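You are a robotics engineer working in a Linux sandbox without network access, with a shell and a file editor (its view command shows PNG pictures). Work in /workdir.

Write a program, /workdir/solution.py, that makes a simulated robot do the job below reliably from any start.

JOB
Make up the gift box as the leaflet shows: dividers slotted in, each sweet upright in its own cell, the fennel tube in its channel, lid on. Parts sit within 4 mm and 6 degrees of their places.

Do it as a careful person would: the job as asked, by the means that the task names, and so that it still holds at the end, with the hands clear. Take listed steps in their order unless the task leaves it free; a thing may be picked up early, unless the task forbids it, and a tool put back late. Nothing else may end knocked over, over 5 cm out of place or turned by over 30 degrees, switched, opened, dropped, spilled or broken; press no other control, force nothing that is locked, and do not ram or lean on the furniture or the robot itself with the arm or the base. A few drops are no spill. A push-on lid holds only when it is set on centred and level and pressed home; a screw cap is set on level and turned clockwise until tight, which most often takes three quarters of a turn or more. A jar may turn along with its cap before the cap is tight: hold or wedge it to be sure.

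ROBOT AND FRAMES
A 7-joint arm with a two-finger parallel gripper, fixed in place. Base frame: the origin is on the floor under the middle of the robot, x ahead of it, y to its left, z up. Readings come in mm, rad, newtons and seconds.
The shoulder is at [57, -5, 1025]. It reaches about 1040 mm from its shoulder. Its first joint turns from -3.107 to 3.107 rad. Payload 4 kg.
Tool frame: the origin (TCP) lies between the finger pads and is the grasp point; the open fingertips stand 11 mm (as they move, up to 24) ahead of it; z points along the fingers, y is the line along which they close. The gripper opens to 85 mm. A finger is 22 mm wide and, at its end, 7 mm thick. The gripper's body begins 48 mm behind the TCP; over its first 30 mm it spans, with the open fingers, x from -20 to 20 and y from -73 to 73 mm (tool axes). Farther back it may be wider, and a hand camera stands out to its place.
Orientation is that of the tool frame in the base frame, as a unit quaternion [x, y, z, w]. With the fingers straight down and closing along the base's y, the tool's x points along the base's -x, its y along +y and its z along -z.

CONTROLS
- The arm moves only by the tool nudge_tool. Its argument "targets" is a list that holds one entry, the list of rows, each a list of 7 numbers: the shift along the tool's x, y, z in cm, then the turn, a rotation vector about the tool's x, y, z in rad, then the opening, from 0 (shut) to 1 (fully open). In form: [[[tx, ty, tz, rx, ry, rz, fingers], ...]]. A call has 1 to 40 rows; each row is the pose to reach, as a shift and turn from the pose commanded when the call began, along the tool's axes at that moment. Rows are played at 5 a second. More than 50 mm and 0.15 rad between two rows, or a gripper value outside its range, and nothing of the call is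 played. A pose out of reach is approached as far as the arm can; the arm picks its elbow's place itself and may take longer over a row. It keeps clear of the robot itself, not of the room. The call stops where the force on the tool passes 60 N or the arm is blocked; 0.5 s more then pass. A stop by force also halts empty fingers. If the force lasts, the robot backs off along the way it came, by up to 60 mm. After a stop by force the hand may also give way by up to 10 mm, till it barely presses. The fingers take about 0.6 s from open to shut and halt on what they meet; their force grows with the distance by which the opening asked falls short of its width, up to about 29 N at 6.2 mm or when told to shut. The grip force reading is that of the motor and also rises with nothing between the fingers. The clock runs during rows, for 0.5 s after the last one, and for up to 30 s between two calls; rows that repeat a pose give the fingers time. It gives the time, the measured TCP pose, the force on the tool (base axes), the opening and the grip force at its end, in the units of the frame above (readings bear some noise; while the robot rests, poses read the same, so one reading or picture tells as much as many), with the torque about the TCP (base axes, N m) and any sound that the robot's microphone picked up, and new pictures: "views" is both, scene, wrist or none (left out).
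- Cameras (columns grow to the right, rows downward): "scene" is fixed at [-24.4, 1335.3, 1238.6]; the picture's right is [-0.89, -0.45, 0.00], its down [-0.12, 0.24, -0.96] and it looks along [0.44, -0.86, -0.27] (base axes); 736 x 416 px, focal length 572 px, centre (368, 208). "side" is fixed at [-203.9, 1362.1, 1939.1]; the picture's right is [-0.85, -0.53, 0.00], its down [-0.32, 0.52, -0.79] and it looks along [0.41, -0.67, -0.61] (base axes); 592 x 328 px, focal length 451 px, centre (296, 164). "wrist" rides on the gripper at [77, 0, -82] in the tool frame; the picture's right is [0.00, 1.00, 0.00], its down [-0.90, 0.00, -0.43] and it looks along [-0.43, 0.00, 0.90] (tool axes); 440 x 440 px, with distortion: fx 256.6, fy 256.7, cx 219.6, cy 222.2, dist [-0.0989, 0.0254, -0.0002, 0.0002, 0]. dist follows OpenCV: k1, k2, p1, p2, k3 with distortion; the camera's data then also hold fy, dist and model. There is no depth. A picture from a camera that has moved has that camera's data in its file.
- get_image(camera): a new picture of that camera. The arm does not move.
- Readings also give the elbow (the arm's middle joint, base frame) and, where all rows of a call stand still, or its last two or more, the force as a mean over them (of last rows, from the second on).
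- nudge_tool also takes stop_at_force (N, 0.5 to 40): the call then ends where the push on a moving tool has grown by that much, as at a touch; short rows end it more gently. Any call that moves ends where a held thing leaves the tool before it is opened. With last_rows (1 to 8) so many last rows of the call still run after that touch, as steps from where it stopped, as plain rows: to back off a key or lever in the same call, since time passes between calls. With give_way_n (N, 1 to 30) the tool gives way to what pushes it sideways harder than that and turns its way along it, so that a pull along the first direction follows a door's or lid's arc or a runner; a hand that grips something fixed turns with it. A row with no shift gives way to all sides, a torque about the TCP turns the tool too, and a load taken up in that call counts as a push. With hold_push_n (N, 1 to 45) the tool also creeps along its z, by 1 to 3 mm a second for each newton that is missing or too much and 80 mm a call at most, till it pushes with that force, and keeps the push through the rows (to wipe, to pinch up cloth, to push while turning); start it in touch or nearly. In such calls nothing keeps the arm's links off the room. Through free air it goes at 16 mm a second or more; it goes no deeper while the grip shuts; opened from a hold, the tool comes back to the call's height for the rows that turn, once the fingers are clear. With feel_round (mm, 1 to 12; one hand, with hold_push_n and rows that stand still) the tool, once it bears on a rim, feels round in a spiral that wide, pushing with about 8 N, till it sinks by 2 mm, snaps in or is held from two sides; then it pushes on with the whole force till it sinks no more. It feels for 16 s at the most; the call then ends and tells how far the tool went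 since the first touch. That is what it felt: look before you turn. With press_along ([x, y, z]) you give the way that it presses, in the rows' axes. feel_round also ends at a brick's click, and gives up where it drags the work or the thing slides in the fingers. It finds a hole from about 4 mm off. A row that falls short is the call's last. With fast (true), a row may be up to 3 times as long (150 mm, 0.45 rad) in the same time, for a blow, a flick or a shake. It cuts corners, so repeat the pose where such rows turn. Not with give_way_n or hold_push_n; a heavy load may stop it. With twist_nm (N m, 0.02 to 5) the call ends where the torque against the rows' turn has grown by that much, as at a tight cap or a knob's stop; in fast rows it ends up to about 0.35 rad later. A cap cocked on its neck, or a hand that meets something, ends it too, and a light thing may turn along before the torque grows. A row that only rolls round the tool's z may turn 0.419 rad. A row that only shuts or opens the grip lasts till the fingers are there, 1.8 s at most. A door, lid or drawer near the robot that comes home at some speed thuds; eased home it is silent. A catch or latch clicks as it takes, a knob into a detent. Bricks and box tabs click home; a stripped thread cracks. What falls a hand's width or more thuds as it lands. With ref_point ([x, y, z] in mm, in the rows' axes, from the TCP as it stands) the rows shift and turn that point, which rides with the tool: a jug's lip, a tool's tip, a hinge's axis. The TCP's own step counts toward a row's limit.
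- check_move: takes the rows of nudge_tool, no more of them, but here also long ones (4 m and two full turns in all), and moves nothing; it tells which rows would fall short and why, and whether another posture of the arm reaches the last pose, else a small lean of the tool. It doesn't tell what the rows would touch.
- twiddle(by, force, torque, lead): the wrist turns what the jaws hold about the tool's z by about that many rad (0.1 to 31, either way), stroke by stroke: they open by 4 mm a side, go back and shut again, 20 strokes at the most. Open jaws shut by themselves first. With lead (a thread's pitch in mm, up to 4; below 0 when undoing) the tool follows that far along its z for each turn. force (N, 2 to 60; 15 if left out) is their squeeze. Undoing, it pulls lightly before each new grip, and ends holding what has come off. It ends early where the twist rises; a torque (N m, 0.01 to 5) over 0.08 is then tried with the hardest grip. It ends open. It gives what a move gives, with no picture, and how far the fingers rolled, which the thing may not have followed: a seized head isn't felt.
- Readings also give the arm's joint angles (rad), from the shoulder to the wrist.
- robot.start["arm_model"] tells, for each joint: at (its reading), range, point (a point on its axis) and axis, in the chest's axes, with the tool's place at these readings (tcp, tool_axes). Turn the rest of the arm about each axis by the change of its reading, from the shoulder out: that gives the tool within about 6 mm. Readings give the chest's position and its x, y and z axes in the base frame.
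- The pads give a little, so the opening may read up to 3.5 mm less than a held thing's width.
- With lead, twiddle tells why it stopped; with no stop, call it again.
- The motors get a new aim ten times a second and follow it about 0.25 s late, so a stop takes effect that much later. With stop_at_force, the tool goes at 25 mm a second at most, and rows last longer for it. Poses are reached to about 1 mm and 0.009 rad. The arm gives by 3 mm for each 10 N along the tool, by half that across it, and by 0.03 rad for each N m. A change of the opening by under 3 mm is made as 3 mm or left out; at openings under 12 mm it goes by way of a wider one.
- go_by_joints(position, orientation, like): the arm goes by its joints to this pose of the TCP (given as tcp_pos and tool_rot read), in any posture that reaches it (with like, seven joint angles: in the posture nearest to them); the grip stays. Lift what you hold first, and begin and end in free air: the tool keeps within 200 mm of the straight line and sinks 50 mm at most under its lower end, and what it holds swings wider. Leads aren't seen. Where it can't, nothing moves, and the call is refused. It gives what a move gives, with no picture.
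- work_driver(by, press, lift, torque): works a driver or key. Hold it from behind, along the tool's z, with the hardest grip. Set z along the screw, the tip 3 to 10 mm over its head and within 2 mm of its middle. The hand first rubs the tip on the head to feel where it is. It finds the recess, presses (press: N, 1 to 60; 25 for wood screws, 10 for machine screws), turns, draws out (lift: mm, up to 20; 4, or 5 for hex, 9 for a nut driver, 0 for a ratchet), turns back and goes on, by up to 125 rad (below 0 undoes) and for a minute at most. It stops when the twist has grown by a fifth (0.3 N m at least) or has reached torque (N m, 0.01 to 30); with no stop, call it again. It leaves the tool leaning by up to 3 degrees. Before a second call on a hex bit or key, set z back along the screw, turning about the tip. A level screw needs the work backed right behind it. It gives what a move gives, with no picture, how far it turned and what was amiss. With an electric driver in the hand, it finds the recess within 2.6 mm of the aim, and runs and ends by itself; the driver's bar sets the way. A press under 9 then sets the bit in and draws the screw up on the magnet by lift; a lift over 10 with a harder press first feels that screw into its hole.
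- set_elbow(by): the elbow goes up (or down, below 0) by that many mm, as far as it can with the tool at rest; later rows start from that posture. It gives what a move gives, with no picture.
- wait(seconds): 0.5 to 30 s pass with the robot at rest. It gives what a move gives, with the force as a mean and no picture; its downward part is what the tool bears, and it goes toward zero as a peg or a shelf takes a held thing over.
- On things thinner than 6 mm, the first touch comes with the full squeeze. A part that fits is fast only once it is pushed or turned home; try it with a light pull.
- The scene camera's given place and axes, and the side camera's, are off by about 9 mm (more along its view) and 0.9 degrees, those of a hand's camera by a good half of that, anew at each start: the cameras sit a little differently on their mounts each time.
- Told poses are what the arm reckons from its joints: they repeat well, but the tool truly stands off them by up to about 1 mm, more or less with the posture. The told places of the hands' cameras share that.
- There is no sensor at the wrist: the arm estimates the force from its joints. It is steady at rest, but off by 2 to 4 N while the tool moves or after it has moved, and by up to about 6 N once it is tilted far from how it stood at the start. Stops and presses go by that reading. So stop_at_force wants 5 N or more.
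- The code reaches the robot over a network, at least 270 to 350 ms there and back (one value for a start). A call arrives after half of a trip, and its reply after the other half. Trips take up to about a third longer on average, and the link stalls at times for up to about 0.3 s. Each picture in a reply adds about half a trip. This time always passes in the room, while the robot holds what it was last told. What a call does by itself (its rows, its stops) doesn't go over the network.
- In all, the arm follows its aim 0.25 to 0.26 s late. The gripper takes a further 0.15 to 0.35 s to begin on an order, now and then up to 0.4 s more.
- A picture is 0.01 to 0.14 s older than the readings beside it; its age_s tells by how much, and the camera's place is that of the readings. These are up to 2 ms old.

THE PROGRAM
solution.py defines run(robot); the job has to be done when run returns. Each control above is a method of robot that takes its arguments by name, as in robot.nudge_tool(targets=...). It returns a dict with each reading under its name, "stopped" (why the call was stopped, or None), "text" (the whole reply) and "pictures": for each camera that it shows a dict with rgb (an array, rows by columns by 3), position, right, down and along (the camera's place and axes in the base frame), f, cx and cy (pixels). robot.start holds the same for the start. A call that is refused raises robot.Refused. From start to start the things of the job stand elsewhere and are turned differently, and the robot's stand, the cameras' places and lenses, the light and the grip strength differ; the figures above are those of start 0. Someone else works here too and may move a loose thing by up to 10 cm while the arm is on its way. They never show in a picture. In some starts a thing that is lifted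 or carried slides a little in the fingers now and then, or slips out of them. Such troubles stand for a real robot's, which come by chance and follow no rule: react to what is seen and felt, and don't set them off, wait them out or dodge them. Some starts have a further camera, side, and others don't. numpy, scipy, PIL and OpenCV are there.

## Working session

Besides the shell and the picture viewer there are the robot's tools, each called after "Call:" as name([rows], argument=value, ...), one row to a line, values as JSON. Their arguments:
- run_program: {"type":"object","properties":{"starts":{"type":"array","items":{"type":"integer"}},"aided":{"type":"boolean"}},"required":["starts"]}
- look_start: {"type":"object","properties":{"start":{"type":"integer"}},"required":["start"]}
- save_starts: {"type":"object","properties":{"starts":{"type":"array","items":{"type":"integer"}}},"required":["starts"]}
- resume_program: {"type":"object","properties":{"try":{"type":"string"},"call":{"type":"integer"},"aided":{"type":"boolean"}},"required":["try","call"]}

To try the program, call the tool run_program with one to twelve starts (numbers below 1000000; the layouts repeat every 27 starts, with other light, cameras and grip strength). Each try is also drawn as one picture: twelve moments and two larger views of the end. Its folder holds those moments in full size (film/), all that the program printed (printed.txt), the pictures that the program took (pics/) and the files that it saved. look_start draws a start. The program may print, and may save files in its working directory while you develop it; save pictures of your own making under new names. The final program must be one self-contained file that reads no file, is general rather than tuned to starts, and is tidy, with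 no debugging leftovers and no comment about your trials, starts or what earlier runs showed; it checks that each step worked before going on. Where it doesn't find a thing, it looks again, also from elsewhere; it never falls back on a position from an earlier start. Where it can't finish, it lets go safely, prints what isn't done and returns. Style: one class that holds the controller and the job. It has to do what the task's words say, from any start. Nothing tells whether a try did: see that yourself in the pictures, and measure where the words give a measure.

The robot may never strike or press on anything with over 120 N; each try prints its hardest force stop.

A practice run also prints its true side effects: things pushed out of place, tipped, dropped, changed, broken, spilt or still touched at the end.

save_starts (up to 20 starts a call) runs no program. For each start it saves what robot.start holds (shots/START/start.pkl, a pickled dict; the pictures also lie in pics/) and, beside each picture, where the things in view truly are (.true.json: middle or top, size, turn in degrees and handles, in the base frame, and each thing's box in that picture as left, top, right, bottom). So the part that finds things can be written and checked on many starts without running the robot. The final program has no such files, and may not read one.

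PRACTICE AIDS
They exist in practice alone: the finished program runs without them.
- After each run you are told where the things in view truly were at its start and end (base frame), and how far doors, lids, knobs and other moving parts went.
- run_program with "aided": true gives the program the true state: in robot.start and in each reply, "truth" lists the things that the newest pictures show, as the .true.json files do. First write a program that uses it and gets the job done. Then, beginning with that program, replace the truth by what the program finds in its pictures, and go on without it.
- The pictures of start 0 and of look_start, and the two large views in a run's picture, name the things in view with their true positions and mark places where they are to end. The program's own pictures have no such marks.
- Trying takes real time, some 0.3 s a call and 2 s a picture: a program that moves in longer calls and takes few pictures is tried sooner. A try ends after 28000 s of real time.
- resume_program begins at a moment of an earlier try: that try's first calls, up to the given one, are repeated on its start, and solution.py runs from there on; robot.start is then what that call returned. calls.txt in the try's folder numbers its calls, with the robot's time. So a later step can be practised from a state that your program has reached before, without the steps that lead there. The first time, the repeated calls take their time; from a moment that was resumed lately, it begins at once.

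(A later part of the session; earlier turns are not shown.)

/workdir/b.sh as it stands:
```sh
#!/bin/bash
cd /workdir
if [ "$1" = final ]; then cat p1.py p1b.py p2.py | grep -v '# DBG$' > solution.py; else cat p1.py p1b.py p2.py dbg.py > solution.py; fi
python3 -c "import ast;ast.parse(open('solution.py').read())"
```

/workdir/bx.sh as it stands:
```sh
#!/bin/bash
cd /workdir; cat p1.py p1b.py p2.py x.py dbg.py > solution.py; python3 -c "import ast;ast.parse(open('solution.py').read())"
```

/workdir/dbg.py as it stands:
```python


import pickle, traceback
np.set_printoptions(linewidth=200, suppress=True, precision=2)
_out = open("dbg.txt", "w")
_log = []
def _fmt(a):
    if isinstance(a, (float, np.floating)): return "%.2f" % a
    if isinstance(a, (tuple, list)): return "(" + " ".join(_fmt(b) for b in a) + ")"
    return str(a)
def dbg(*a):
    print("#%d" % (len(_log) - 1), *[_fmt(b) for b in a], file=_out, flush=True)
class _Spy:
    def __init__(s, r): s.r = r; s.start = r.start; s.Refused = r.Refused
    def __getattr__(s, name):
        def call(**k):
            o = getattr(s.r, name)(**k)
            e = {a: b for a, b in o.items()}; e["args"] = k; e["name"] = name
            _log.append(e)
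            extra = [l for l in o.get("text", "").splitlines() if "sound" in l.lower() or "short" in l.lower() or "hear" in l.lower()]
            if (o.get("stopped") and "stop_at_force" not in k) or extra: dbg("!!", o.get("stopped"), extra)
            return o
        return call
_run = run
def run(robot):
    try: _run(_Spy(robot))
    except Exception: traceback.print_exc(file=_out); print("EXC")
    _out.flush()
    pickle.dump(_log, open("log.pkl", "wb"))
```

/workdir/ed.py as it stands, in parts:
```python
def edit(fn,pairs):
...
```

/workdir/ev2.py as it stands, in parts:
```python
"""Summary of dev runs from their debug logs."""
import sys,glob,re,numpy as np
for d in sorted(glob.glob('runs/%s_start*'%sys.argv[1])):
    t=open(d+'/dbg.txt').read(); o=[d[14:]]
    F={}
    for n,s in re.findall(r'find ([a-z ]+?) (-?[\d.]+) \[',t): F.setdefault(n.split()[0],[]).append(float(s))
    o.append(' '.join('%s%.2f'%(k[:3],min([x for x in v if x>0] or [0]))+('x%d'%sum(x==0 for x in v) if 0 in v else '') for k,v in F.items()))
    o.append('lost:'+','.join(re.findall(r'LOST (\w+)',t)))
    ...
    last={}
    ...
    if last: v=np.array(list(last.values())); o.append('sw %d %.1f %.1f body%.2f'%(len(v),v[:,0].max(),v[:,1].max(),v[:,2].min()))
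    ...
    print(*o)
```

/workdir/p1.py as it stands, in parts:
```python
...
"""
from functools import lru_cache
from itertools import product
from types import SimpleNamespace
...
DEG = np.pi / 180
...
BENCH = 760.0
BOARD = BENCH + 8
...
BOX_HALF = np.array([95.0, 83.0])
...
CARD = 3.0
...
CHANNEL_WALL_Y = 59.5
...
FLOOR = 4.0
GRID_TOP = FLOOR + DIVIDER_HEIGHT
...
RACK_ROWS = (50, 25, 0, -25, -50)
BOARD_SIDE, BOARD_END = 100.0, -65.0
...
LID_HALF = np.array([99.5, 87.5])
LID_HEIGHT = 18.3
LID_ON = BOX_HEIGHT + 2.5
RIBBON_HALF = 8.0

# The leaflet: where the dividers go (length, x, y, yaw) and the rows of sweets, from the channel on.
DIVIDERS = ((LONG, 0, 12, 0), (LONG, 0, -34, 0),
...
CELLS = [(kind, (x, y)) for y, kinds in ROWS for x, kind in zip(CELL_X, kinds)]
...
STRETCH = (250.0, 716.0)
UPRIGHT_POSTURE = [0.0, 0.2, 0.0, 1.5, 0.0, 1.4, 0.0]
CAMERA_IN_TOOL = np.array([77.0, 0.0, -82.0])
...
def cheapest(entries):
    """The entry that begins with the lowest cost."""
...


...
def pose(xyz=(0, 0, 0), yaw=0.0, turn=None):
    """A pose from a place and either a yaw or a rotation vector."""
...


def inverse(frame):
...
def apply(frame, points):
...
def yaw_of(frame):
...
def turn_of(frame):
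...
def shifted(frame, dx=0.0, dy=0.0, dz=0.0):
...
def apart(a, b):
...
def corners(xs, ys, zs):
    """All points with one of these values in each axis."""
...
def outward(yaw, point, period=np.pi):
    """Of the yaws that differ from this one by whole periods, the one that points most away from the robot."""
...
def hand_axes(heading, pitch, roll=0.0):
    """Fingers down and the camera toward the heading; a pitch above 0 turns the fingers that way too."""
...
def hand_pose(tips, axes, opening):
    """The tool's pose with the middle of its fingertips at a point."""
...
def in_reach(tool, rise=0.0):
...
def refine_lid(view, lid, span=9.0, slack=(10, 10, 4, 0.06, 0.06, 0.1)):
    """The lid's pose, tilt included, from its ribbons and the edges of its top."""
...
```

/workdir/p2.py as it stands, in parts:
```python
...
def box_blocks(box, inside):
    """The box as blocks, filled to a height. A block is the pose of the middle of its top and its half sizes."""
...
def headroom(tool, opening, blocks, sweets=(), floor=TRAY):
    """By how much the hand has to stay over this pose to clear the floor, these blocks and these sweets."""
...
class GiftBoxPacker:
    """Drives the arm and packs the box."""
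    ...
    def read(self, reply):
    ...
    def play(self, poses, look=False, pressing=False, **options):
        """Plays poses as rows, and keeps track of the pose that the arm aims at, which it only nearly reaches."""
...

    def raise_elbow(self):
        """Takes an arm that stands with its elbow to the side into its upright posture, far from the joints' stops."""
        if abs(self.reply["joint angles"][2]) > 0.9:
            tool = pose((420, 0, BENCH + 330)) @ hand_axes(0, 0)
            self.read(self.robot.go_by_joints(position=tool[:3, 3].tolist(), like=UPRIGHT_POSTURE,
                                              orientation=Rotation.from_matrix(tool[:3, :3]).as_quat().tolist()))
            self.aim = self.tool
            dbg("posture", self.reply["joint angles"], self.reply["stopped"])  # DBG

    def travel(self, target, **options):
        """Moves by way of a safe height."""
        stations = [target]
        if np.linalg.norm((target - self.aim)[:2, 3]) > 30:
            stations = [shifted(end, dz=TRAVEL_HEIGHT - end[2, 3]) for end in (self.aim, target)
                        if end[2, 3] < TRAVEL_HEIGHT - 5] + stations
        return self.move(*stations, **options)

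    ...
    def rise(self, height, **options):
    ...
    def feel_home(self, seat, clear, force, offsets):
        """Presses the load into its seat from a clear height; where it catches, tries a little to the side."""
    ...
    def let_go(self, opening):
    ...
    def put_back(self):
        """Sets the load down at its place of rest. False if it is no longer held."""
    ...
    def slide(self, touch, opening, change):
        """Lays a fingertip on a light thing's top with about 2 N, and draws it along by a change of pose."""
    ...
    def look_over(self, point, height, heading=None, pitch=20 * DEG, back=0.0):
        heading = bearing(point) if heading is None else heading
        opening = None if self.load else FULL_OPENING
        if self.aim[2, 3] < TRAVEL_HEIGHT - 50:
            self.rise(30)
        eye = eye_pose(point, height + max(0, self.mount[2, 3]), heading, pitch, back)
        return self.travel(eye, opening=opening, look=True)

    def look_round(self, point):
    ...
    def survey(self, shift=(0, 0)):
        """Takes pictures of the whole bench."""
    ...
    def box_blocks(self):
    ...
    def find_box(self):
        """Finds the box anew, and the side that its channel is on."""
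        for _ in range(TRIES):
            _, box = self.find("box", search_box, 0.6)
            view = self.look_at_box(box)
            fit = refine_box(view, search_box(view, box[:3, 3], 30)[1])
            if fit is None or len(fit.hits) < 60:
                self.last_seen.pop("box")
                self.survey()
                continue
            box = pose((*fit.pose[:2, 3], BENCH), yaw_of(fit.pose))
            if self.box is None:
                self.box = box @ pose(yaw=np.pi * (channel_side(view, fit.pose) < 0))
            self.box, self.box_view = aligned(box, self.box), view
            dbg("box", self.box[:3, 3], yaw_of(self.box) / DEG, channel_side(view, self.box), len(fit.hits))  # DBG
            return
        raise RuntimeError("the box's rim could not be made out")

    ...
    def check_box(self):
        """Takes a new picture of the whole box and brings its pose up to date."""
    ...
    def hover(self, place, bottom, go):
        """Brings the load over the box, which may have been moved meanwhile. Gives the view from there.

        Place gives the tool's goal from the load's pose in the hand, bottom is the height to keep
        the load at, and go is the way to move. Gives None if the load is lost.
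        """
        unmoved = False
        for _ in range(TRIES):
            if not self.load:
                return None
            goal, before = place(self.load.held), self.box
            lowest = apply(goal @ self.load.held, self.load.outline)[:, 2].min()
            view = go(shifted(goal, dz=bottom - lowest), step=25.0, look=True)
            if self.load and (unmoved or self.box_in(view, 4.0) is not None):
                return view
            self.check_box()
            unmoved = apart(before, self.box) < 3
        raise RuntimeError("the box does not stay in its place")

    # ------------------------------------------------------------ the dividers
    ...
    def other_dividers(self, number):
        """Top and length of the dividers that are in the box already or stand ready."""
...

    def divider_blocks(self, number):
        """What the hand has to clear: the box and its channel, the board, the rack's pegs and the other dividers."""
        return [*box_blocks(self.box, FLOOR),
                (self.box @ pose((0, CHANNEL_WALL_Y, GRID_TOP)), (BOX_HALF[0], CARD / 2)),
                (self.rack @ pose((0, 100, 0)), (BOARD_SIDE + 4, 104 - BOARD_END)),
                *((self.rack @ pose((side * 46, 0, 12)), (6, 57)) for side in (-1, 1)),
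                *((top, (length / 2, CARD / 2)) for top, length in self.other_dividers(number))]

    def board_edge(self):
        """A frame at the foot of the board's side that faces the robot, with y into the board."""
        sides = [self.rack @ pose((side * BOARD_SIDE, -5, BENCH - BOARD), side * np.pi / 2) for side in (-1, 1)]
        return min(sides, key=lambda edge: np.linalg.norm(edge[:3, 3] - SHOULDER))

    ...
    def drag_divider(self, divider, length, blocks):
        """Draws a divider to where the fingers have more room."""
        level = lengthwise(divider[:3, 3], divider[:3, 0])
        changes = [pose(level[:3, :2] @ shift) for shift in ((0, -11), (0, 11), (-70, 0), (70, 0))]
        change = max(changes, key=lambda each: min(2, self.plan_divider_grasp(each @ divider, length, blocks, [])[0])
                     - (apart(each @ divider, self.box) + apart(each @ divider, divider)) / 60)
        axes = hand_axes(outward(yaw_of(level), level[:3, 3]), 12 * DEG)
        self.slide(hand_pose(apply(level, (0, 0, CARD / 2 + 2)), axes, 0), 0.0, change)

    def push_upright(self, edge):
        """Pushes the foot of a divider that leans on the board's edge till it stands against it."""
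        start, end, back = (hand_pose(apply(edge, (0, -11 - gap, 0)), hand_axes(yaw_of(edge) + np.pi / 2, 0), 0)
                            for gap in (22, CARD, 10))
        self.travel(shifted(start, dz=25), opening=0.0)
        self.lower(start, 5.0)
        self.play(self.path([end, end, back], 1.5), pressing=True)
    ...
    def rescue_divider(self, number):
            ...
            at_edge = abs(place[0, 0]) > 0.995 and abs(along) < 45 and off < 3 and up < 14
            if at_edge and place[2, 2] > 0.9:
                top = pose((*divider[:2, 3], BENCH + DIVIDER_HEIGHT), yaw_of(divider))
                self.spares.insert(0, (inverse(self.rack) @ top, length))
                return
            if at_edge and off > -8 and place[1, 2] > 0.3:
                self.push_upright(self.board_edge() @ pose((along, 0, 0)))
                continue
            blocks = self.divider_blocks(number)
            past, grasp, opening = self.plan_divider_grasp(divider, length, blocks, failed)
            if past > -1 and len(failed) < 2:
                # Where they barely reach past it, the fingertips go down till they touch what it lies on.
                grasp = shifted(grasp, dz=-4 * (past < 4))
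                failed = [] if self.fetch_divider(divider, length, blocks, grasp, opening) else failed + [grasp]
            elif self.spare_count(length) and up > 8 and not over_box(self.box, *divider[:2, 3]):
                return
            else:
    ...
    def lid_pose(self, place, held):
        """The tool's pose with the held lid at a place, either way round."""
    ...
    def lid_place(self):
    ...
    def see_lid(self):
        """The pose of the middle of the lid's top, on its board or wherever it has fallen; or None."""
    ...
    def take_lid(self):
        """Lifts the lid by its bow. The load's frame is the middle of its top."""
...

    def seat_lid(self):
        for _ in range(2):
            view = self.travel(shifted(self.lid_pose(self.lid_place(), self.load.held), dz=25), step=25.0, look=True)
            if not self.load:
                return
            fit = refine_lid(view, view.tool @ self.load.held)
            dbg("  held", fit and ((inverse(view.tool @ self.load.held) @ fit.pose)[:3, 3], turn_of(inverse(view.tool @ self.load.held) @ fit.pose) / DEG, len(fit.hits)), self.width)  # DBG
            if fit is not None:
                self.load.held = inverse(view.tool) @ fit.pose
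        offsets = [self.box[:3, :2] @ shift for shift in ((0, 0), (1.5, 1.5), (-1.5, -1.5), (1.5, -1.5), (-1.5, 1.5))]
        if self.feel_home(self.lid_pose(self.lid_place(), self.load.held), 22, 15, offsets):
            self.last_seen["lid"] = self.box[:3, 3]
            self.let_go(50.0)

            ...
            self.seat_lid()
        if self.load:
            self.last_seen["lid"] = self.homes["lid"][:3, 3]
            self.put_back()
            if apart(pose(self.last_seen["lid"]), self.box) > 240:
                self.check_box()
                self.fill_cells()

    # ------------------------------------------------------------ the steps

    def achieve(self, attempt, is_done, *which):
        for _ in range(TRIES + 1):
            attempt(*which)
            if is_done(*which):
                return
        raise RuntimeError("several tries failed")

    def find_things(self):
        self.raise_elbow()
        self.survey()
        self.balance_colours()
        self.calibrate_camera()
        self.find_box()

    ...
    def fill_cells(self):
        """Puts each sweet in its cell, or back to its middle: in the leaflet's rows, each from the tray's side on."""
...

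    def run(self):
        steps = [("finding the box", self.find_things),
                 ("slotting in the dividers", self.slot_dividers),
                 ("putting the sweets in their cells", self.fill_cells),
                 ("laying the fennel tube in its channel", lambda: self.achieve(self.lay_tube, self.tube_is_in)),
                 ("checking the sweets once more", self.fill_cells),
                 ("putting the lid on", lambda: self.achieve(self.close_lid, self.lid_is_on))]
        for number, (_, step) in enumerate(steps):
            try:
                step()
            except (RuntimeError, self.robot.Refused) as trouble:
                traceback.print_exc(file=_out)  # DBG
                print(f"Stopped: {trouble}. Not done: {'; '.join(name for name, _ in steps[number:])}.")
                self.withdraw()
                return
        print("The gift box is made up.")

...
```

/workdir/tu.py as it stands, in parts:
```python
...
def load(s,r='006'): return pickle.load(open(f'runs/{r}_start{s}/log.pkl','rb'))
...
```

```bash
cd /workdir && cat > e3.py <<'EOF'
from ed import edit
edit('p1.py', [
('''from functools import lru_cache
''', '''from contextlib import suppress
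from functools import lru_cache
'''),
('''UPRIGHT_POSTURE = [0.0, 0.2, 0.0, 1.5, 0.0, 1.4, 0.0]''', '''UPRIGHT_POSTURE = [0.0, 0.35, 0.0, 1.5, 0.0, 1.3, 0.0]'''),
])
edit('p2.py', [
(('''    def raise_elbow(self):''', '''    def travel(self, target, **options):'''),
'''    def raise_elbow(self):
        """Where the elbow has gone far to the side, restores the upright posture, which is clear of the joints' stops."""
        if abs(self.reply["joint angles"][2]) > 1.2:
            dbg("posture was", self.reply["joint angles"])  # DBG
            tool = pose((500, 0, BENCH + 280)) @ hand_axes(0, 0)
            self.travel(tool)
            with suppress(self.robot.Refused):
                self.read(self.robot.go_by_joints(position=tool[:3, 3].tolist(), like=UPRIGHT_POSTURE,
                                                  orientation=Rotation.from_matrix(tool[:3, :3]).as_quat().tolist()))
                self.aim = self.tool
            dbg("posture", self.reply["joint angles"], self.reply["stopped"])  # DBG

'''),
('''            self.rise(30)
        eye = eye_pose''', '''            self.rise(30)
        if not self.load:
            self.raise_elbow()
        eye = eye_pose'''),
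('''        self.raise_elbow()
        self.survey()
''', '''        self.survey()
'''),
(('''    def divider_blocks(self, number):''', '''    def board_edge(self):'''),
'''    def divider_blocks(self, number, divider):
        """What the hand has to clear at a divider: the box, the board, the rack's pegs, the other dividers, the lid."""
        lid = self.see_lid() if apply(inverse(self.rack), divider[:3, 3])[1] > RACK_ROWS[1] else None
        return [*box_blocks(self.box, FLOOR),
                (self.box @ pose((0, CHANNEL_WALL_Y, GRID_TOP)), (BOX_HALF[0], CARD / 2)),
                (self.rack @ pose((0, 100, 0)), (BOARD_SIDE + 4, 104 - BOARD_END)),
                *((self.rack @ pose((side * 46, 0, 12)), (6, 57)) for side in (-1, 1)),
                *((top, (length / 2, CARD / 2)) for top, length in self.other_dividers(number)),
                *(() if lid is None else ((lid, LID_HALF), (shifted(lid, dz=BOW_HEIGHT), (20, 20))))]

'''),
('''self.divider_blocks(number)''', '''self.divider_blocks(number, divider)'''),
('''        axes = hand_axes(outward(yaw_of(level), level[:3, 3]), 12 * DEG)
        self.slide(hand_pose(apply(level, (0, 0, CARD / 2 + 2)), axes, 0), 0.0, change)
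''', '''        axes = hand_axes(outward(yaw_of(level), level[:3, 3]), 12 * DEG)
        choices = []
        for spot in corners(np.linspace(-1, 1, 7) * (length / 2 - 15), (-7, 0, 7), [CARD / 2 + 2]):
            touch = hand_pose(apply(level, spot), axes, 0)
            over = max(headroom(tool, 0, blocks, floor=BENCH) for tool in (touch, change @ touch))
            choices.append((over + abs(spot[0]) / 30 + abs(spot[1]) / 7 + 100 * (not in_reach(touch, 25)), touch))
        dbg("  drag", apply(inverse(level), apply(change, level[:3, 3])), apply(inverse(level), cheapest(choices)[1][:3, 3]), cheapest(choices)[0])  # DBG
        self.slide(cheapest(choices)[1], 0.0, change)
'''),
(('''    def seat_lid(self):''', '''    # ------------------------------------------------------------ the steps'''),
'''    def see_held_lid(self, view):
        """Corrects the lid's pose in the hand. True if it has moved there by more than the picture's own error."""
        expected = view.tool @ self.load.held
        fit = refine_lid(view, expected)
        dbg("  held", fit and ((inverse(expected) @ fit.pose)[:3, 3], turn_of(inverse(expected) @ fit.pose) / DEG, len(fit.hits)), self.width)  # DBG
        if fit is None:
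            return False
        self.load.held = inverse(view.tool) @ fit.pose
        return apart(fit.pose, expected) > 1.5 or abs(yaw_of(inverse(expected) @ fit.pose)) > 0.8 * DEG

    def seat_lid(self):
        """Presses the lid home, and lets it go unless it has jerked on the way, which may shake what is in the box."""
        for _ in range(2):
            view = self.travel(shifted(self.lid_pose(self.lid_place(), self.load.held), dz=25), step=25.0, look=True)
            if not self.load:
                return
            self.see_held_lid(view)
        offsets = [self.box[:3, :2] @ shift for shift in ((0, 0), (1.5, 1.5), (-1.5, -1.5), (1.5, -1.5), (-1.5, 1.5))]
        if self.feel_home(self.lid_pose(self.lid_place(), self.load.held), 22, 15, offsets):
            self.play([self.aim], look=True, pressing=True)
            if not (self.load and self.see_held_lid(self.view())):
                self.last_seen["lid"] = self.box[:3, 3]
                self.let_go(50.0)

    def close_lid(self):
        """Puts the lid on. One that lies askew, or won't go on smoothly, goes back to its board for a look inside."""
        if self.take_lid() and apart(self.load.origin, self.box) > 240:
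            self.seat_lid()
        if self.load:
            self.last_seen["lid"] = self.homes["lid"][:3, 3]
            self.put_back()
            if apart(pose(self.last_seen["lid"]), self.box) > 240:
                self.check_box()
                self.fill_cells()
                self.fill_channel()

'''),
('''    def run(self):
''', '''    def fill_channel(self):
        """Lays the tube in its channel, or draws it back to the middle, and checks the sweets after it."""
        self.achieve(self.lay_tube, self.tube_is_in)
        self.check_box()
        self.fill_cells()

    def run(self):
'''),
('''lambda: self.achieve(self.lay_tube, self.tube_is_in)),
                 ("checking the sweets once more", self.fill_cells),
''', '''self.fill_channel),
'''),
('''                self.check_box()
                self.fill_cells()
                self.fill_channel()
''', '''                self.check_box()
                self.fill_channel()
'''),
])
edit('p1.py', [('''RIBBON_HALF = 8.0
''', '''RIBBON_HALF = 8.0
BOW_HEIGHT = 22.0
''')])
EOF
python3 e3.py; cat ed.py; ./b.sh; grep -n "def raise_elbow" -A16 p2.py | head -30
```

```text
def edit(fn,pairs):
    s=open(fn).read()
    for a,b in pairs:
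        if isinstance(a,tuple):
            i=s.index(a[0]); a=s[i:s.index(a[1],i)]
        assert s.count(a)==1,a
        s=s.replace(a,b)
    open(fn,'w').write(s)
140:    def raise_elbow(self):
141-        """Where the elbow has gone far to the side, restores the upright posture, which is clear of the joints' stops."""
142-        if abs(self.reply["joint angles"][2]) > 1.2:
143-            dbg("posture was", self.reply["joint angles"])  # DBG
144-            tool = pose((500, 0, BENCH + 280)) @ hand_axes(0, 0)
145-            self.travel(tool)
146-            with suppress(self.robot.Refused):
147-                self.read(self.robot.go_by_joints(position=tool[:3, 3].tolist(), like=UPRIGHT_POSTURE,
148-                                                  orientation=Rotation.from_matrix(tool[:3, :3]).as_quat().tolist()))
149-                self.aim = self.tool
150-            dbg("posture", self.reply["joint angles"], self.reply["stopped"])  # DBG
151-
152-    def travel(self, target, **options):
153-        """Moves by way of a safe height."""
154-        stations = [target]
155-        if np.linalg.norm((target - self.aim)[:2, 3]) > 30:
156-            stations = [shifted(end, dz=TRAVEL_HEIGHT - end[2, 3]) for end in (self.aim, target)
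```

Call:
resume_program(try="048_start3009", call=22)

```text
start 3009: the program ran to its end; ended at 253 s after 30 calls; force stops 0; side effects: none; picture: runs/055_start3009/film.png
truly, at the start (base frame, mm): open gift box middle [676.0, 106.0, 777.0], turned -85.0 degrees; long divider middle [693.0, 359.0, 778.0], turned -4.0 degrees; long divider middle [691.0, 334.0, 778.0], turned -4.0 degrees; short divider middle [690.0, 309.0, 778.0], turned -4.0 degrees; short divider middle [688.0, 284.0, 778.0], turned -4.0 degrees; short divider middle [686.0, 259.0, 778.0], turned -4.0 degrees; gift box lid middle [708.0, 491.0, 786.0], turned 4.0 degrees; orange laddu middle [594.0, -98.0, 778.0], turned -88.0 degrees; orange laddu middle [596.0, -162.0, 778.0], turned -88.0 degrees; orange laddu middle [598.0, -226.0, 778.0], turned -88.0 degrees; pistachio barfi middle [646.0, -96.0, 778.0], turned -88.0 degrees; pistachio barfi middle [648.0, -160.0, 778.0], turned -88.0 degrees; pistachio barfi middle [650.0, -224.0, 778.0], turned -88.0 degrees; brown peda middle [698.0, -95.0, 778.0], turned -88.0 degrees; brown peda middle [700.0, -159.0, 778.0], turned -88.0 degrees; brown peda middle [702.0, -223.0, 778.0], turned -88.0 degrees
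truly, at the end (base frame, mm): open gift box middle [676.0, 106.0, 777.0], turned -85.0 degrees; long divider middle [691.0, 380.0, 769.0], turned -2.0 degrees; long divider middle [691.0, 334.0, 778.0], turned -4.0 degrees; short divider middle [689.0, 309.0, 778.0], turned -4.0 degrees; short divider middle [688.0, 284.0, 778.0], turned -4.0 degrees; short divider middle [686.0, 259.0, 778.0], turned -4.0 degrees; gift box lid middle [708.0, 492.0, 786.0], turned 4.0 degrees; orange laddu middle [594.0, -98.0, 778.0], turned -88.0 degrees; orange laddu middle [596.0, -162.0, 778.0], turned -88.0 degrees; orange laddu middle [598.0, -226.0, 778.0], turned -88.0 degrees; pistachio barfi middle [646.0, -96.0, 778.0], turned -88.0 degrees; pistachio barfi middle [648.0, -160.0, 778.0], turned -88.0 degrees; pistachio barfi middle [650.0, -224.0, 778.0], turned -88.0 degrees; brown peda middle [698.0, -95.0, 778.0], turned -88.0 degrees; brown peda middle [700.0, -159.0, 778.0], turned -88.0 degrees; brown peda middle [702.0, -223.0, 778.0], turned -88.0 degrees
Stopped: the edges of the rack's board could not be made out. Not done: slotting in the dividers; putting the sweets in their cells; laying the fennel tube in its channel; putting the lid on.
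```

Call:
run_program(starts=[3009,3007,3006])

```text
start 3009: the program ran to its end; ended at 921 s after 383 calls; force stops 0; side effects: none; picture: runs/056_start3009/film.png
truly, at the start (base frame, mm): open gift box middle [676.0, 106.0, 777.0], turned -85.0 degrees; long divider middle [693.0, 359.0, 778.0], turned -4.0 degrees; long divider middle [691.0, 334.0, 778.0], turned -4.0 degrees; short divider middle [690.0, 309.0, 778.0], turned -4.0 degrees; short divider middle [688.0, 284.0, 778.0], turned -4.0 degrees; short divider middle [686.0, 259.0, 778.0], turned -4.0 degrees; gift box lid middle [708.0, 491.0, 786.0], turned 4.0 degrees; orange laddu middle [594.0, -98.0, 778.0], turned -88.0 degrees; orange laddu middle [596.0, -162.0, 778.0], turned -88.0 degrees; orange laddu middle [598.0, -226.0, 778.0], turned -88.0 degrees; pistachio barfi middle [646.0, -96.0, 778.0], turned -88.0 degrees; pistachio barfi middle [648.0, -160.0, 778.0], turned -88.0 degrees; pistachio barfi middle [650.0, -224.0, 778.0], turned -88.0 degrees; brown peda middle [698.0, -95.0, 778.0], turned -88.0 degrees; brown peda middle [700.0, -159.0, 778.0], turned -88.0 degrees; brown peda middle [702.0, -223.0, 778.0], turned -88.0 degrees
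truly, at the end (base frame, mm): open gift box middle [676.0, 105.0, 777.0], turned -86.0 degrees; long divider middle [688.0, 106.0, 774.0], turned 94.0 degrees; long divider middle [642.0, 102.0, 774.0], turned 95.0 degrees; short divider middle [662.0, 150.0, 774.0], turned 4.0 degrees; short divider middle [665.0, 104.0, 774.0], turned 5.0 degrees; short divider middle [669.0, 58.0, 774.0], turned 5.0 degrees; gift box lid middle [676.0, 105.0, 797.0], turned -86.0 degrees; orange laddu middle [704.0, 177.0, 778.0], turned 19.0 degrees; orange laddu middle [621.0, 80.0, 778.0], turned -69.0 degrees; orange laddu middle [663.0, 127.0, 778.0], turned -53.0 degrees; pistachio barfi middle [624.0, 32.0, 778.0], turned -84.0 degrees; pistachio barfi middle [709.0, 131.0, 778.0], turned -85.0 degrees; pistachio barfi middle [666.0, 81.0, 778.0], turned -83.0 degrees; brown peda middle [710.0, 85.0, 778.0], turned -70.0 degrees; brown peda middle [669.0, 35.0, 778.0], turned -159.0 degrees; brown peda middle [613.0, 168.0, 778.0], turned -63.0 degrees
The gift box is made up.

start 3007: the program ran to its end; ended at 925 s after 361 calls; force stops 0; side effects: none; picture: runs/056_start3007/film.png
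truly, at the start (base frame, mm): open gift box middle [545.0, 98.0, 777.0], turned 68.0 degrees; long divider middle [520.0, 370.0, 778.0], turned 0.0 degrees; long divider middle [520.0, 345.0, 778.0], turned 0.0 degrees; short divider middle [520.0, 320.0, 778.0], turned 0.0 degrees; short divider middle [520.0, 295.0, 778.0], turned 0.0 degrees; short divider middle [520.0, 270.0, 778.0], turned 0.0 degrees; gift box lid middle [545.0, 536.0, 786.0], turned 16.0 degrees; orange laddu middle [446.0, -134.0, 778.0], turned -85.0 degrees; orange laddu middle [452.0, -198.0, 778.0], turned -85.0 degrees; orange laddu middle [457.0, -261.0, 778.0], turned -85.0 degrees; pistachio barfi middle [498.0, -129.0, 778.0], turned -85.0 degrees; pistachio barfi middle [504.0, -193.0, 778.0], turned -85.0 degrees; pistachio barfi middle [509.0, -257.0, 778.0], turned -85.0 degrees; brown peda middle [550.0, -125.0, 778.0], turned -85.0 degrees; brown peda middle [555.0, -189.0, 778.0], turned -85.0 degrees; brown peda middle [561.0, -252.0, 778.0], turned -85.0 degrees
truly, at the end (base frame, mm): open gift box middle [545.0, 98.0, 777.0], turned 68.0 degrees; long divider middle [534.0, 103.0, 774.0], turned 68.0 degrees; long divider middle [576.0, 85.0, 774.0], turned 67.0 degrees; short divider middle [538.0, 51.0, 774.0], turned -22.0 degrees; short divider middle [555.0, 94.0, 774.0], turned -22.0 degrees; short divider middle [573.0, 136.0, 774.0], turned -23.0 degrees; gift box lid middle [545.0, 98.0, 797.0], turned 68.0 degrees; orange laddu middle [487.0, 49.0, 778.0], turned 9.0 degrees; orange laddu middle [606.0, 98.0, 778.0], turned -82.0 degrees; orange laddu middle [547.0, 76.0, 778.0], turned -72.0 degrees; pistachio barfi middle [563.0, 115.0, 778.0],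 turned -113.0 degrees; pistachio barfi middle [504.0, 90.0, 778.0], turned -112.0 degrees; pistachio barfi middle [624.0, 140.0, 778.0], turned -113.0 degrees; brown peda middle [569.0, 13.0, 778.0], turned -100.0 degrees; brown peda middle [521.0, 133.0, 778.0], turned -88.0 degrees; brown peda middle [580.0, 157.0, 778.0], turned 17.0 degrees
The gift box is made up.

start 3006: the program ran to its end; ended at 819 s after 322 calls; force stops 0; side effects: none; picture: runs/056_start3006/film.png
truly, at the start (base frame, mm): open gift box middle [719.0, 74.0, 777.0], turned 113.0 degrees; long divider middle [666.0, 374.0, 778.0], turned -5.0 degrees; long divider middle [664.0, 349.0, 778.0], turned -5.0 degrees; short divider middle [662.0, 324.0, 778.0], turned -5.0 degrees; short divider middle [660.0, 299.0, 778.0], turned -5.0 degrees; short divider middle [658.0, 274.0, 778.0], turned -5.0 degrees; gift box lid middle [663.0, 541.0, 786.0], turned -97.0 degrees; orange laddu middle [607.0, -113.0, 778.0], turned -95.0 degrees; orange laddu middle [601.0, -177.0, 778.0], turned -95.0 degrees; orange laddu middle [595.0, -241.0, 778.0], turned -95.0 degrees; pistachio barfi middle [659.0, -118.0, 778.0], turned -95.0 degrees; pistachio barfi middle [653.0, -182.0, 778.0], turned -95.0 degrees; pistachio barfi middle [647.0, -245.0, 778.0], turned -95.0 degrees; brown peda middle [711.0, -123.0, 778.0], turned -95.0 degrees; brown peda middle [705.0, -187.0, 778.0], turned -95.0 degrees; brown peda middle [699.0, -250.0, 778.0], turned -95.0 degrees
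truly, at the end (base frame, mm): open gift box middle [720.0, 75.0, 777.0], turned 113.0 degrees; long divider middle [709.0, 71.0, 774.0], turned -67.0 degrees; long divider middle [751.0, 89.0, 774.0], turned -67.0 degrees; short divider middle [748.0, 37.0, 774.0], turned 23.0 degrees; short divider middle [730.0, 79.0, 774.0], turned 23.0 degrees; short divider middle [712.0, 122.0, 774.0], turned 23.0 degrees; gift box lid middle [720.0, 75.0, 797.0], turned -67.0 degrees; orange laddu middle [763.0, 120.0, 778.0], turned -60.0 degrees; orange laddu middle [739.0, 59.0, 778.0], turned -54.0 degrees; orange laddu middle [713.0, -2.0, 778.0], turned -137.0 degrees; pistachio barfi middle [745.0, 161.0, 778.0], turned -66.0 degrees; pistachio barfi middle [697.0, 40.0, 778.0], turned -67.0 degrees; pistachio barfi middle [721.0, 101.0, 778.0], turned -67.0 degrees; brown peda middle [800.0, 35.0, 778.0], turned -67.0 degrees; brown peda middle [703.0, 142.0, 778.0], turned -143.0 degrees; brown peda middle [680.0, 82.0, 778.0], turned -52.0 degrees
The gift box is made up.
```

```bash
cd /workdir && N=$(ls runs | tail -1 | cut -c1-3); python3 ev2.py $N; for d in runs/${N}_*; do echo $d; grep -E "posture|LOST|drag|divider plan|gripped|fallen divider|pushed|Error" $d/dbg.txt | cut -c1-170 | head -50; tail -6 $d/dbg.txt | cut -c1-150; done
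cat > x.py <<'EOF'

def run(robot):
    p = GiftBoxPacker(robot); p.opening = 0.0
    lid = pose((720, 75, BENCH + LID_ON), -68 * DEG); home = pose((663, 541, BOARD + LID_HEIGHT), -97 * DEG)
    held = inverse(p.tool) @ lid
    p.load = p.lifted = SimpleNamespace(name="lid", held=held, outline=np.zeros((1, 3)), origin=home, rest=p.lid_pose(home, held), width=p.width)
    p.put_back()
    p.find_things()
    p.served = {cell for _, cell in CELLS}
    p.homes["fennel tube"] = pose()
    p.check_box()
    p.fill_channel()
    p.achieve(p.close_lid, p.lid_is_on)
EOF
./bx.sh
```

```text
3006 box0.96 rac0.96 lad0.97 bar0.98 ped1.00 pin1.00 fen0.87 lid0.76 lost: slides 4 gone 0 thereNone 0 heldNone 0 boxNone 2 calib 1 sw 12 2.2 2.0 body0.85 tube ('0.4', '-0.13')
3007 box0.95 rac0.98 lad0.97 bar0.95 ped1.00 pin1.00 fen0.91 lid0.86 lost: slides 6 gone 0 thereNone 0 heldNone 0 boxNone 3 calib 1 sw 12 2.0 0.7 body0.87 tube ('-1.2', '-1.67')
3009 box0.96 rac0.98 pin1.00 ped1.00 bar0.98 lad0.97 fen0.90 lid0.82 lost: slides 8 gone 0 thereNone 0 heldNone 0 boxNone 0 calib 1 sw 12 2.0 3.6 body0.90 tube ('-1.6', '0.62')
runs/056_start3006
#-1 posture was (-0.81 0.69 -1.62 1.49 0.70 1.67 2.40)
#1 posture (-0.01 0.33 -0.01 1.48 0.01 1.34 -0.01) None
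#311   lower -0.10 (1.50 0.30 -0.10) 
#314   held ([1.07 1.02 0.82] [-0.01  0.01 -0.08] 53) 34.70
#315   held ([ 0.09 -0.47  0.03] [ 0.04 -0.01 -0.  ] 53) 34.70
#317   lower 7.35 (-2.10 0.00 10.10) 
#318   held ([-0.36  0.3  -0.23] [0.31 0.27 0.08] 53) 34.70
#321   lid? ([-0.43 -0.66  0.08] [0.18 0.03 0.16] 111)
runs/056_start3007
#292 posture was (0.47 0.17 1.21 2.19 -0.39 0.57 0.43)
#294 posture (0.00 0.33 0.01 1.48 -0.01 1.34 0.01) None
#350   lower 0.01 (2.20 -1.70 -0.50) 
#353   held ([-1.09 -0.33  0.5 ] [0.1  0.01 0.02] 63) 34.30
#354   held ([-0.22 -0.04  0.05] [ 0.01  0.09 -0.14] 63) 34.30
#356   lower 7.13 (0.40 -2.10 0.40) stopped in row 15: the force on the tool changed b
#357   held ([0.01 0.21 0.19] [0.01 0.27 0.1 ] 65) 34.30
#360   lid? ([-0.07 -0.23  0.08] [0.1  0.15 0.35] 109)
runs/056_start3009
#372   lower -1.15 (-2.60 0.70 -0.60) 
#375   held ([-1.33 -0.59  0.52] [ 0.33 -0.07  0.51] 57) 34.80
#376   held ([-0.05  0.23 -0.09] [ 0.   -0.13  0.02] 57) 34.80
#378   lower 6.87 (-3.90 3.00 9.00) 
#379   held ([ 0.15 -0.3   0.11] [-0.15  0.24  0.09] 57) 34.80
#382   lid? ([-0.19  0.58 -0.09] [-0.14 -0.11 -0.12] 110)
```

Call:
resume_program(try="048_start3006", call=331)

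```text
start 3006: the program ran to its end; ended at 1517 s after 277 calls; force stops 0; side effects: none; picture: runs/057_start3006/film.png
truly, at the start (base frame, mm): open gift box middle [719.0, 74.0, 777.0], turned 113.0 degrees; long divider middle [666.0, 374.0, 778.0], turned -5.0 degrees; long divider middle [664.0, 349.0, 778.0], turned -5.0 degrees; short divider middle [662.0, 324.0, 778.0], turned -5.0 degrees; short divider middle [660.0, 299.0, 778.0], turned -5.0 degrees; short divider middle [658.0, 274.0, 778.0], turned -5.0 degrees; gift box lid middle [663.0, 541.0, 786.0], turned -97.0 degrees; orange laddu middle [607.0, -113.0, 778.0], turned -95.0 degrees; orange laddu middle [601.0, -177.0, 778.0], turned -95.0 degrees; orange laddu middle [595.0, -241.0, 778.0], turned -95.0 degrees; pistachio barfi middle [659.0, -118.0, 778.0], turned -95.0 degrees; pistachio barfi middle [653.0, -182.0, 778.0], turned -95.0 degrees; pistachio barfi middle [647.0, -245.0, 778.0], turned -95.0 degrees; brown peda middle [711.0, -123.0, 778.0], turned -95.0 degrees; brown peda middle [705.0, -187.0, 778.0], turned -95.0 degrees; brown peda middle [699.0, -250.0, 778.0], turned -95.0 degrees
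truly, at the end (base frame, mm): open gift box middle [719.0, 75.0, 777.0], turned 111.0 degrees; gift box lid middle [719.0, 75.0, 797.0], turned -68.0 degrees; steel sweet tray middle [699.0, -186.0, 766.0], turned -95.0 degrees; gift box leaflet middle [968.0, 30.0, 893.0], turned -87.0 degrees; divider board middle [671.0, 429.0, 768.0], turned -95.0 degrees; charging plug middle [758.0, -337.0, 763.0], turned -154.0 degrees
truly, parts that move: near lid corner tab turns from 90 (shut) to 0 (open) degrees: 0 at the start, 0 to 0 on the way, 0 at the end; far lid corner tab turns from 90 (shut) to 0 (open) degrees: -0 at the start, -0 to -0 on the way, -0 at the end; far lid corner tab turns from 90 (shut) to 0 (open) degrees: 0 at the start, 0 to 0 on the way, 0 at the end; near front hook tab turns from 90 (shut) to 0 (open) degrees: -0 at the start, -0 to -0 on the way, -0 at the end; far lid corner tab turns from 90 (shut) to 0 (open) degrees: 0 at the start, 0 to 0 on the way, 0 at the end; near front hook tab turns from 90 (shut) to 0 (open) degrees: 18 at the start, 18 to 18 on the way, 18 at the end; far lid corner tab turns from 90 (shut) to 0 (open) degrees: 0 at the start, 0 to 0 on the way, 0 at the end; tuck flap turns from 90 (shut) to 0 (open) degrees: 0 at the start, 0 to 0 on the way, 0 at the end
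```

```bash
cd /workdir; grep -E "sweet\?|tube\?|held|lid\?|Error|RESCUE" runs/057_start3006/dbg.txt | cut -c1-90 | uniq | awk '{$1=""; print}' | uniq | tr '\n' ';' | cut -c1-4000; echo; tail -12 runs/055_start3009/dbg.txt | cut -c1-100; cat x_div.py
```

```text
 tube? [-4.2 -0.38 0. ] 101.80; tube? [-4.4 -0.24 0. ] 101.80; tube? [-1.4 -0.14 0. ] 101.80; tube? [-1.6 -0.31 0. ] 101.80; sweet? barfi (-23 35) ([-4.59 -2.91] 7.42 1.00); sweet? barfi (-23 35) ([-0.97 0.81] 1.52 0.99); sweet? peda (23 35) ([-4.29 -4.32] 0.00 0.97); sweet? peda (23 35) ([1.19 0.82] 0.00 0.96); sweet? laddu (-69 35) ([-4.01 -1.42] 0.00 0.88); sweet? laddu (-69 35) ([0. 0.] 0.00 0.89); sweet? pink (69 35) ([-4.66 -4.18] 0.00 0.96); sweet? pink (69 35) ([0.15 0.37] 0.00 0.96); sweet? laddu (-23 -11) ([-2.36 -3.8 ] 0.00 0.92); sweet? laddu (-23 -11) ([0.67 0.6 ] 0.00 0.92); sweet? barfi (23 -11) ([-4.29 -4.33] 9.40 1.00); sweet? barfi (23 -11) ([-1.19 1.33] -1.35 1.00); sweet? pink (-69 -11) ([1.7 1.05] 0.00 0.82); sweet? peda (69 -11) ([-3.92 -4.47] 0.00 0.94); sweet? peda (69 -11) ([-0.08 0.89] 0.00 0.92); sweet? pink (-23 -57) ([-3.18 -4.77] 0.00 0.86); sweet? pink (-23 -57) ([-2.21 -3.43] 0.00 0.88); sweet? pink (-23 -57) ([-2. -1.79] 0.00 0.89); sweet? pink (-23 -57) ([-0.81 -0.97] 0.00 0.86); sweet? laddu (23 -57) ([-0.64 -4.91] 0.00 0.94); sweet? laddu (23 -57) ([-0.36 -2.01] 0.00 0.94); sweet? peda (-69 -57) ([-4.14 -6.11] 0.00 0.91); sweet? peda (-69 -57) ([-2.36 -3.8 ] 0.00 0.90); sweet? peda (-69 -57) ([-2.58 -3.28] 0.00 0.91); sweet? peda (-69 -57) ([-1.62 -1.94] 0.00 0.92); sweet? barfi (69 -57) ([-2.88 -4.03] 4.13 0.99); sweet? barfi (69 -57) ([-1.62 -1.94] -0.09 0.97); sweet? barfi (69 -57) ([-0.37 0.15] 0.32 0.97); held ([0.33 0.02 0.85] [-0.04 -0.02 0.01] 54) 34.70; held ([0.34 0.28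 0.1 ] [-0.1 0.23 -0.07] 53) 34.70; held ([-0.27 -0.37 -0.19] [0.46 0.01 0.14] 54) 34.70; lid? ([-0.5 -1.06 -0.31] [0.27 0.02 0.07] 110);

#21 find rack of dividers 0.75 [688.5  287.15] -4.00
#25 find rack of dividers 0.75 [687.6  286.76] -4.00
Traceback (most recent call last):
  File "solution.py", line 2092, in run
    step()
    ~~~~^^
  File "solution.py", line 2066, in slot_dividers
    self.find_rack()
    ~~~~~~~~~~~~~~^^
  File "solution.py", line 1312, in find_rack
    raise RuntimeError("the edges of the rack's board could not be made out")
RuntimeError: the edges of the rack's board could not be made out

DROPS = 1
class Clumsy(GiftBoxPacker):
    count = {}
    def carry_divider(self, number):
        n = self.count[number] = self.count.get(number, 0) + 1
        if n > DROPS: return super().carry_divider(number)
        top = self.in_box(number); rng = np.random.default_rng(int(abs(self.aim[0, 3]) * 100) + n)
        goal = shifted(pose(top[:3, 3], outward(yaw_of(top), top[:3, 3])) @ inverse(self.load.held), dz=CARRY_HEIGHT - BENCH - FLOOR)
        start = self.rack @ pose((0, RACK_ROWS[number], 65)); start = pose(start[:3, 3], outward(yaw_of(start), start[:3, 3])) @ inverse(self.load.held)
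        self.move(shifted(self.aim, dz=20), start, step=25.0)
        turn = np.copysign(35 * DEG, wrap(heading_and_lean(goal)[0] - heading_and_lean(self.aim)[0]))
        turned = self.aim @ self.load.held @ pose(yaw=turn) @ inverse(self.load.held)
        poses = self.path([shifted(e, dz=TRAVEL_HEIGHT - e[2, 3]) for e in (turned, goal)] + [goal], 25.0)
        k = int(rng.integers(-3, len(poses) + 2))
        poses = (poses + poses[-1:] * 12)[:max(k, 0) + 4] if k > 0 else [self.aim] * 3; poses += poses[-1:] * 3
        rows = [[*(inverse(self.aim) @ e)[:3, 3] / 10, *turn_of(inverse(self.aim) @ e), (14 if i >= k - 1 else 0) / 85] for i, e in enumerate(poses)]
        self.read(self.robot.nudge_tool(targets=[np.array(rows).tolist()], views="none"))
        self.last_seen["divider"] = (self.tool @ self.load.held)[:3, 3]
        self.aim = self.tool; self.load = None; self.opening = 14
        dbg("DROP", number, k, self.tool[:3, 3])
    def see_fallen_divider(self, number):
        d = super().see_fallen_divider(number)
        c = self.last_seen["divider"] if d is None else d[:3, 3]
        T = [t for t in self.reply.get("truth", []) if "divider" in t["name"] and min(np.linalg.norm(top[:3, 3] - [0, 0, 10] - t["centre"]) for top, _ in self.other_dividers(number)) > 5]
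        dbg("  truth", [(t["centre"], t["yaw"], t["tilt"]) for t in T])
        return d

TRIES = 4
def run(robot):
    p = Clumsy(robot)
    p.find_things()
    p.slot_dividers()
```

```bash
cd /workdir && ls && cat b.sh bx.sh && cat x.py && wc -l p1.py p1b.py p2.py && ls runs | tail -20
```

```text
an.py
b.sh
bx.sh
cal.py
dbg.py
dbg.txt
dev.py
dr.py
ds.py
dv.py
dv.sh
e1.py
e2.py
e3.py
ed.py
ev.py
ev2.py
final_v1.py
he_004_start6.npy
light.npy
main.py
mont.py
mounts.pkl
p1.py
p1_old.py
p1_v3.py
p1_v4.py
p1b.py
p1b_v2.py
p2.py
p2_draft.py
p2_old.py
p2_v2.py
p2_v3.py
p2_v4.py
pics
pm.py
runs
shots
sm.sh
solution.py
start0
sweets.pkl
t.py
t10.py
t11.py
t12.py
t13.py
t14.py
t15.py
t16.py
t17.py
t18.py
t19.py
t2.py
t20.py
t21.py
t22.py
t23.py
t24.py
t25.py
t26.py
t27.py
t28.py
t29.py
t3.py
t30.py
t4.py
t5.py
t6.py
t7.py
t8.py
t9.py
tu.py
v
wide.pkl
x.py
x_div.py
x_lid.py
x_sweets.py
x_tube.py
#!/bin/bash
cd /workdir
if [ "$1" = final ]; then cat p1.py p1b.py p2.py | grep -v '# DBG$' > solution.py; else cat p1.py p1b.py p2.py dbg.py > solution.py; fi
python3 -c "import ast;ast.parse(open('solution.py').read())"
#!/bin/bash
cd /workdir; cat p1.py p1b.py p2.py x.py dbg.py > solution.py; python3 -c "import ast;ast.parse(open('solution.py').read())"

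def run(robot):
    p = GiftBoxPacker(robot); p.opening = 0.0
    lid = pose((720, 75, BENCH + LID_ON), -68 * DEG); home = pose((663, 541, BOARD + LID_HEIGHT), -97 * DEG)
    held = inverse(p.tool) @ lid
    p.load = p.lifted = SimpleNamespace(name="lid", held=held, outline=np.zeros((1, 3)), origin=home, rest=p.lid_pose(home, held), width=p.width)
    p.put_back()
    p.find_things()
    p.served = {cell for _, cell in CELLS}
    p.homes["fennel tube"] = pose()
    p.check_box()
    p.fill_channel()
    p.achieve(p.close_lid, p.lid_is_on)
   766 p1.py
   162 p1b.py
  1182 p2.py
  2110 total
048_start3002
048_start3003
048_start3004
048_start3005
048_start3006
048_start3007
048_start3008
048_start3009
048_start3010
049_start3006
050_start3006
051_start3006
052_start3006
053_start3006
054_start3007
055_start3009
056_start3006
056_start3007
056_start3009
057_start3006
```

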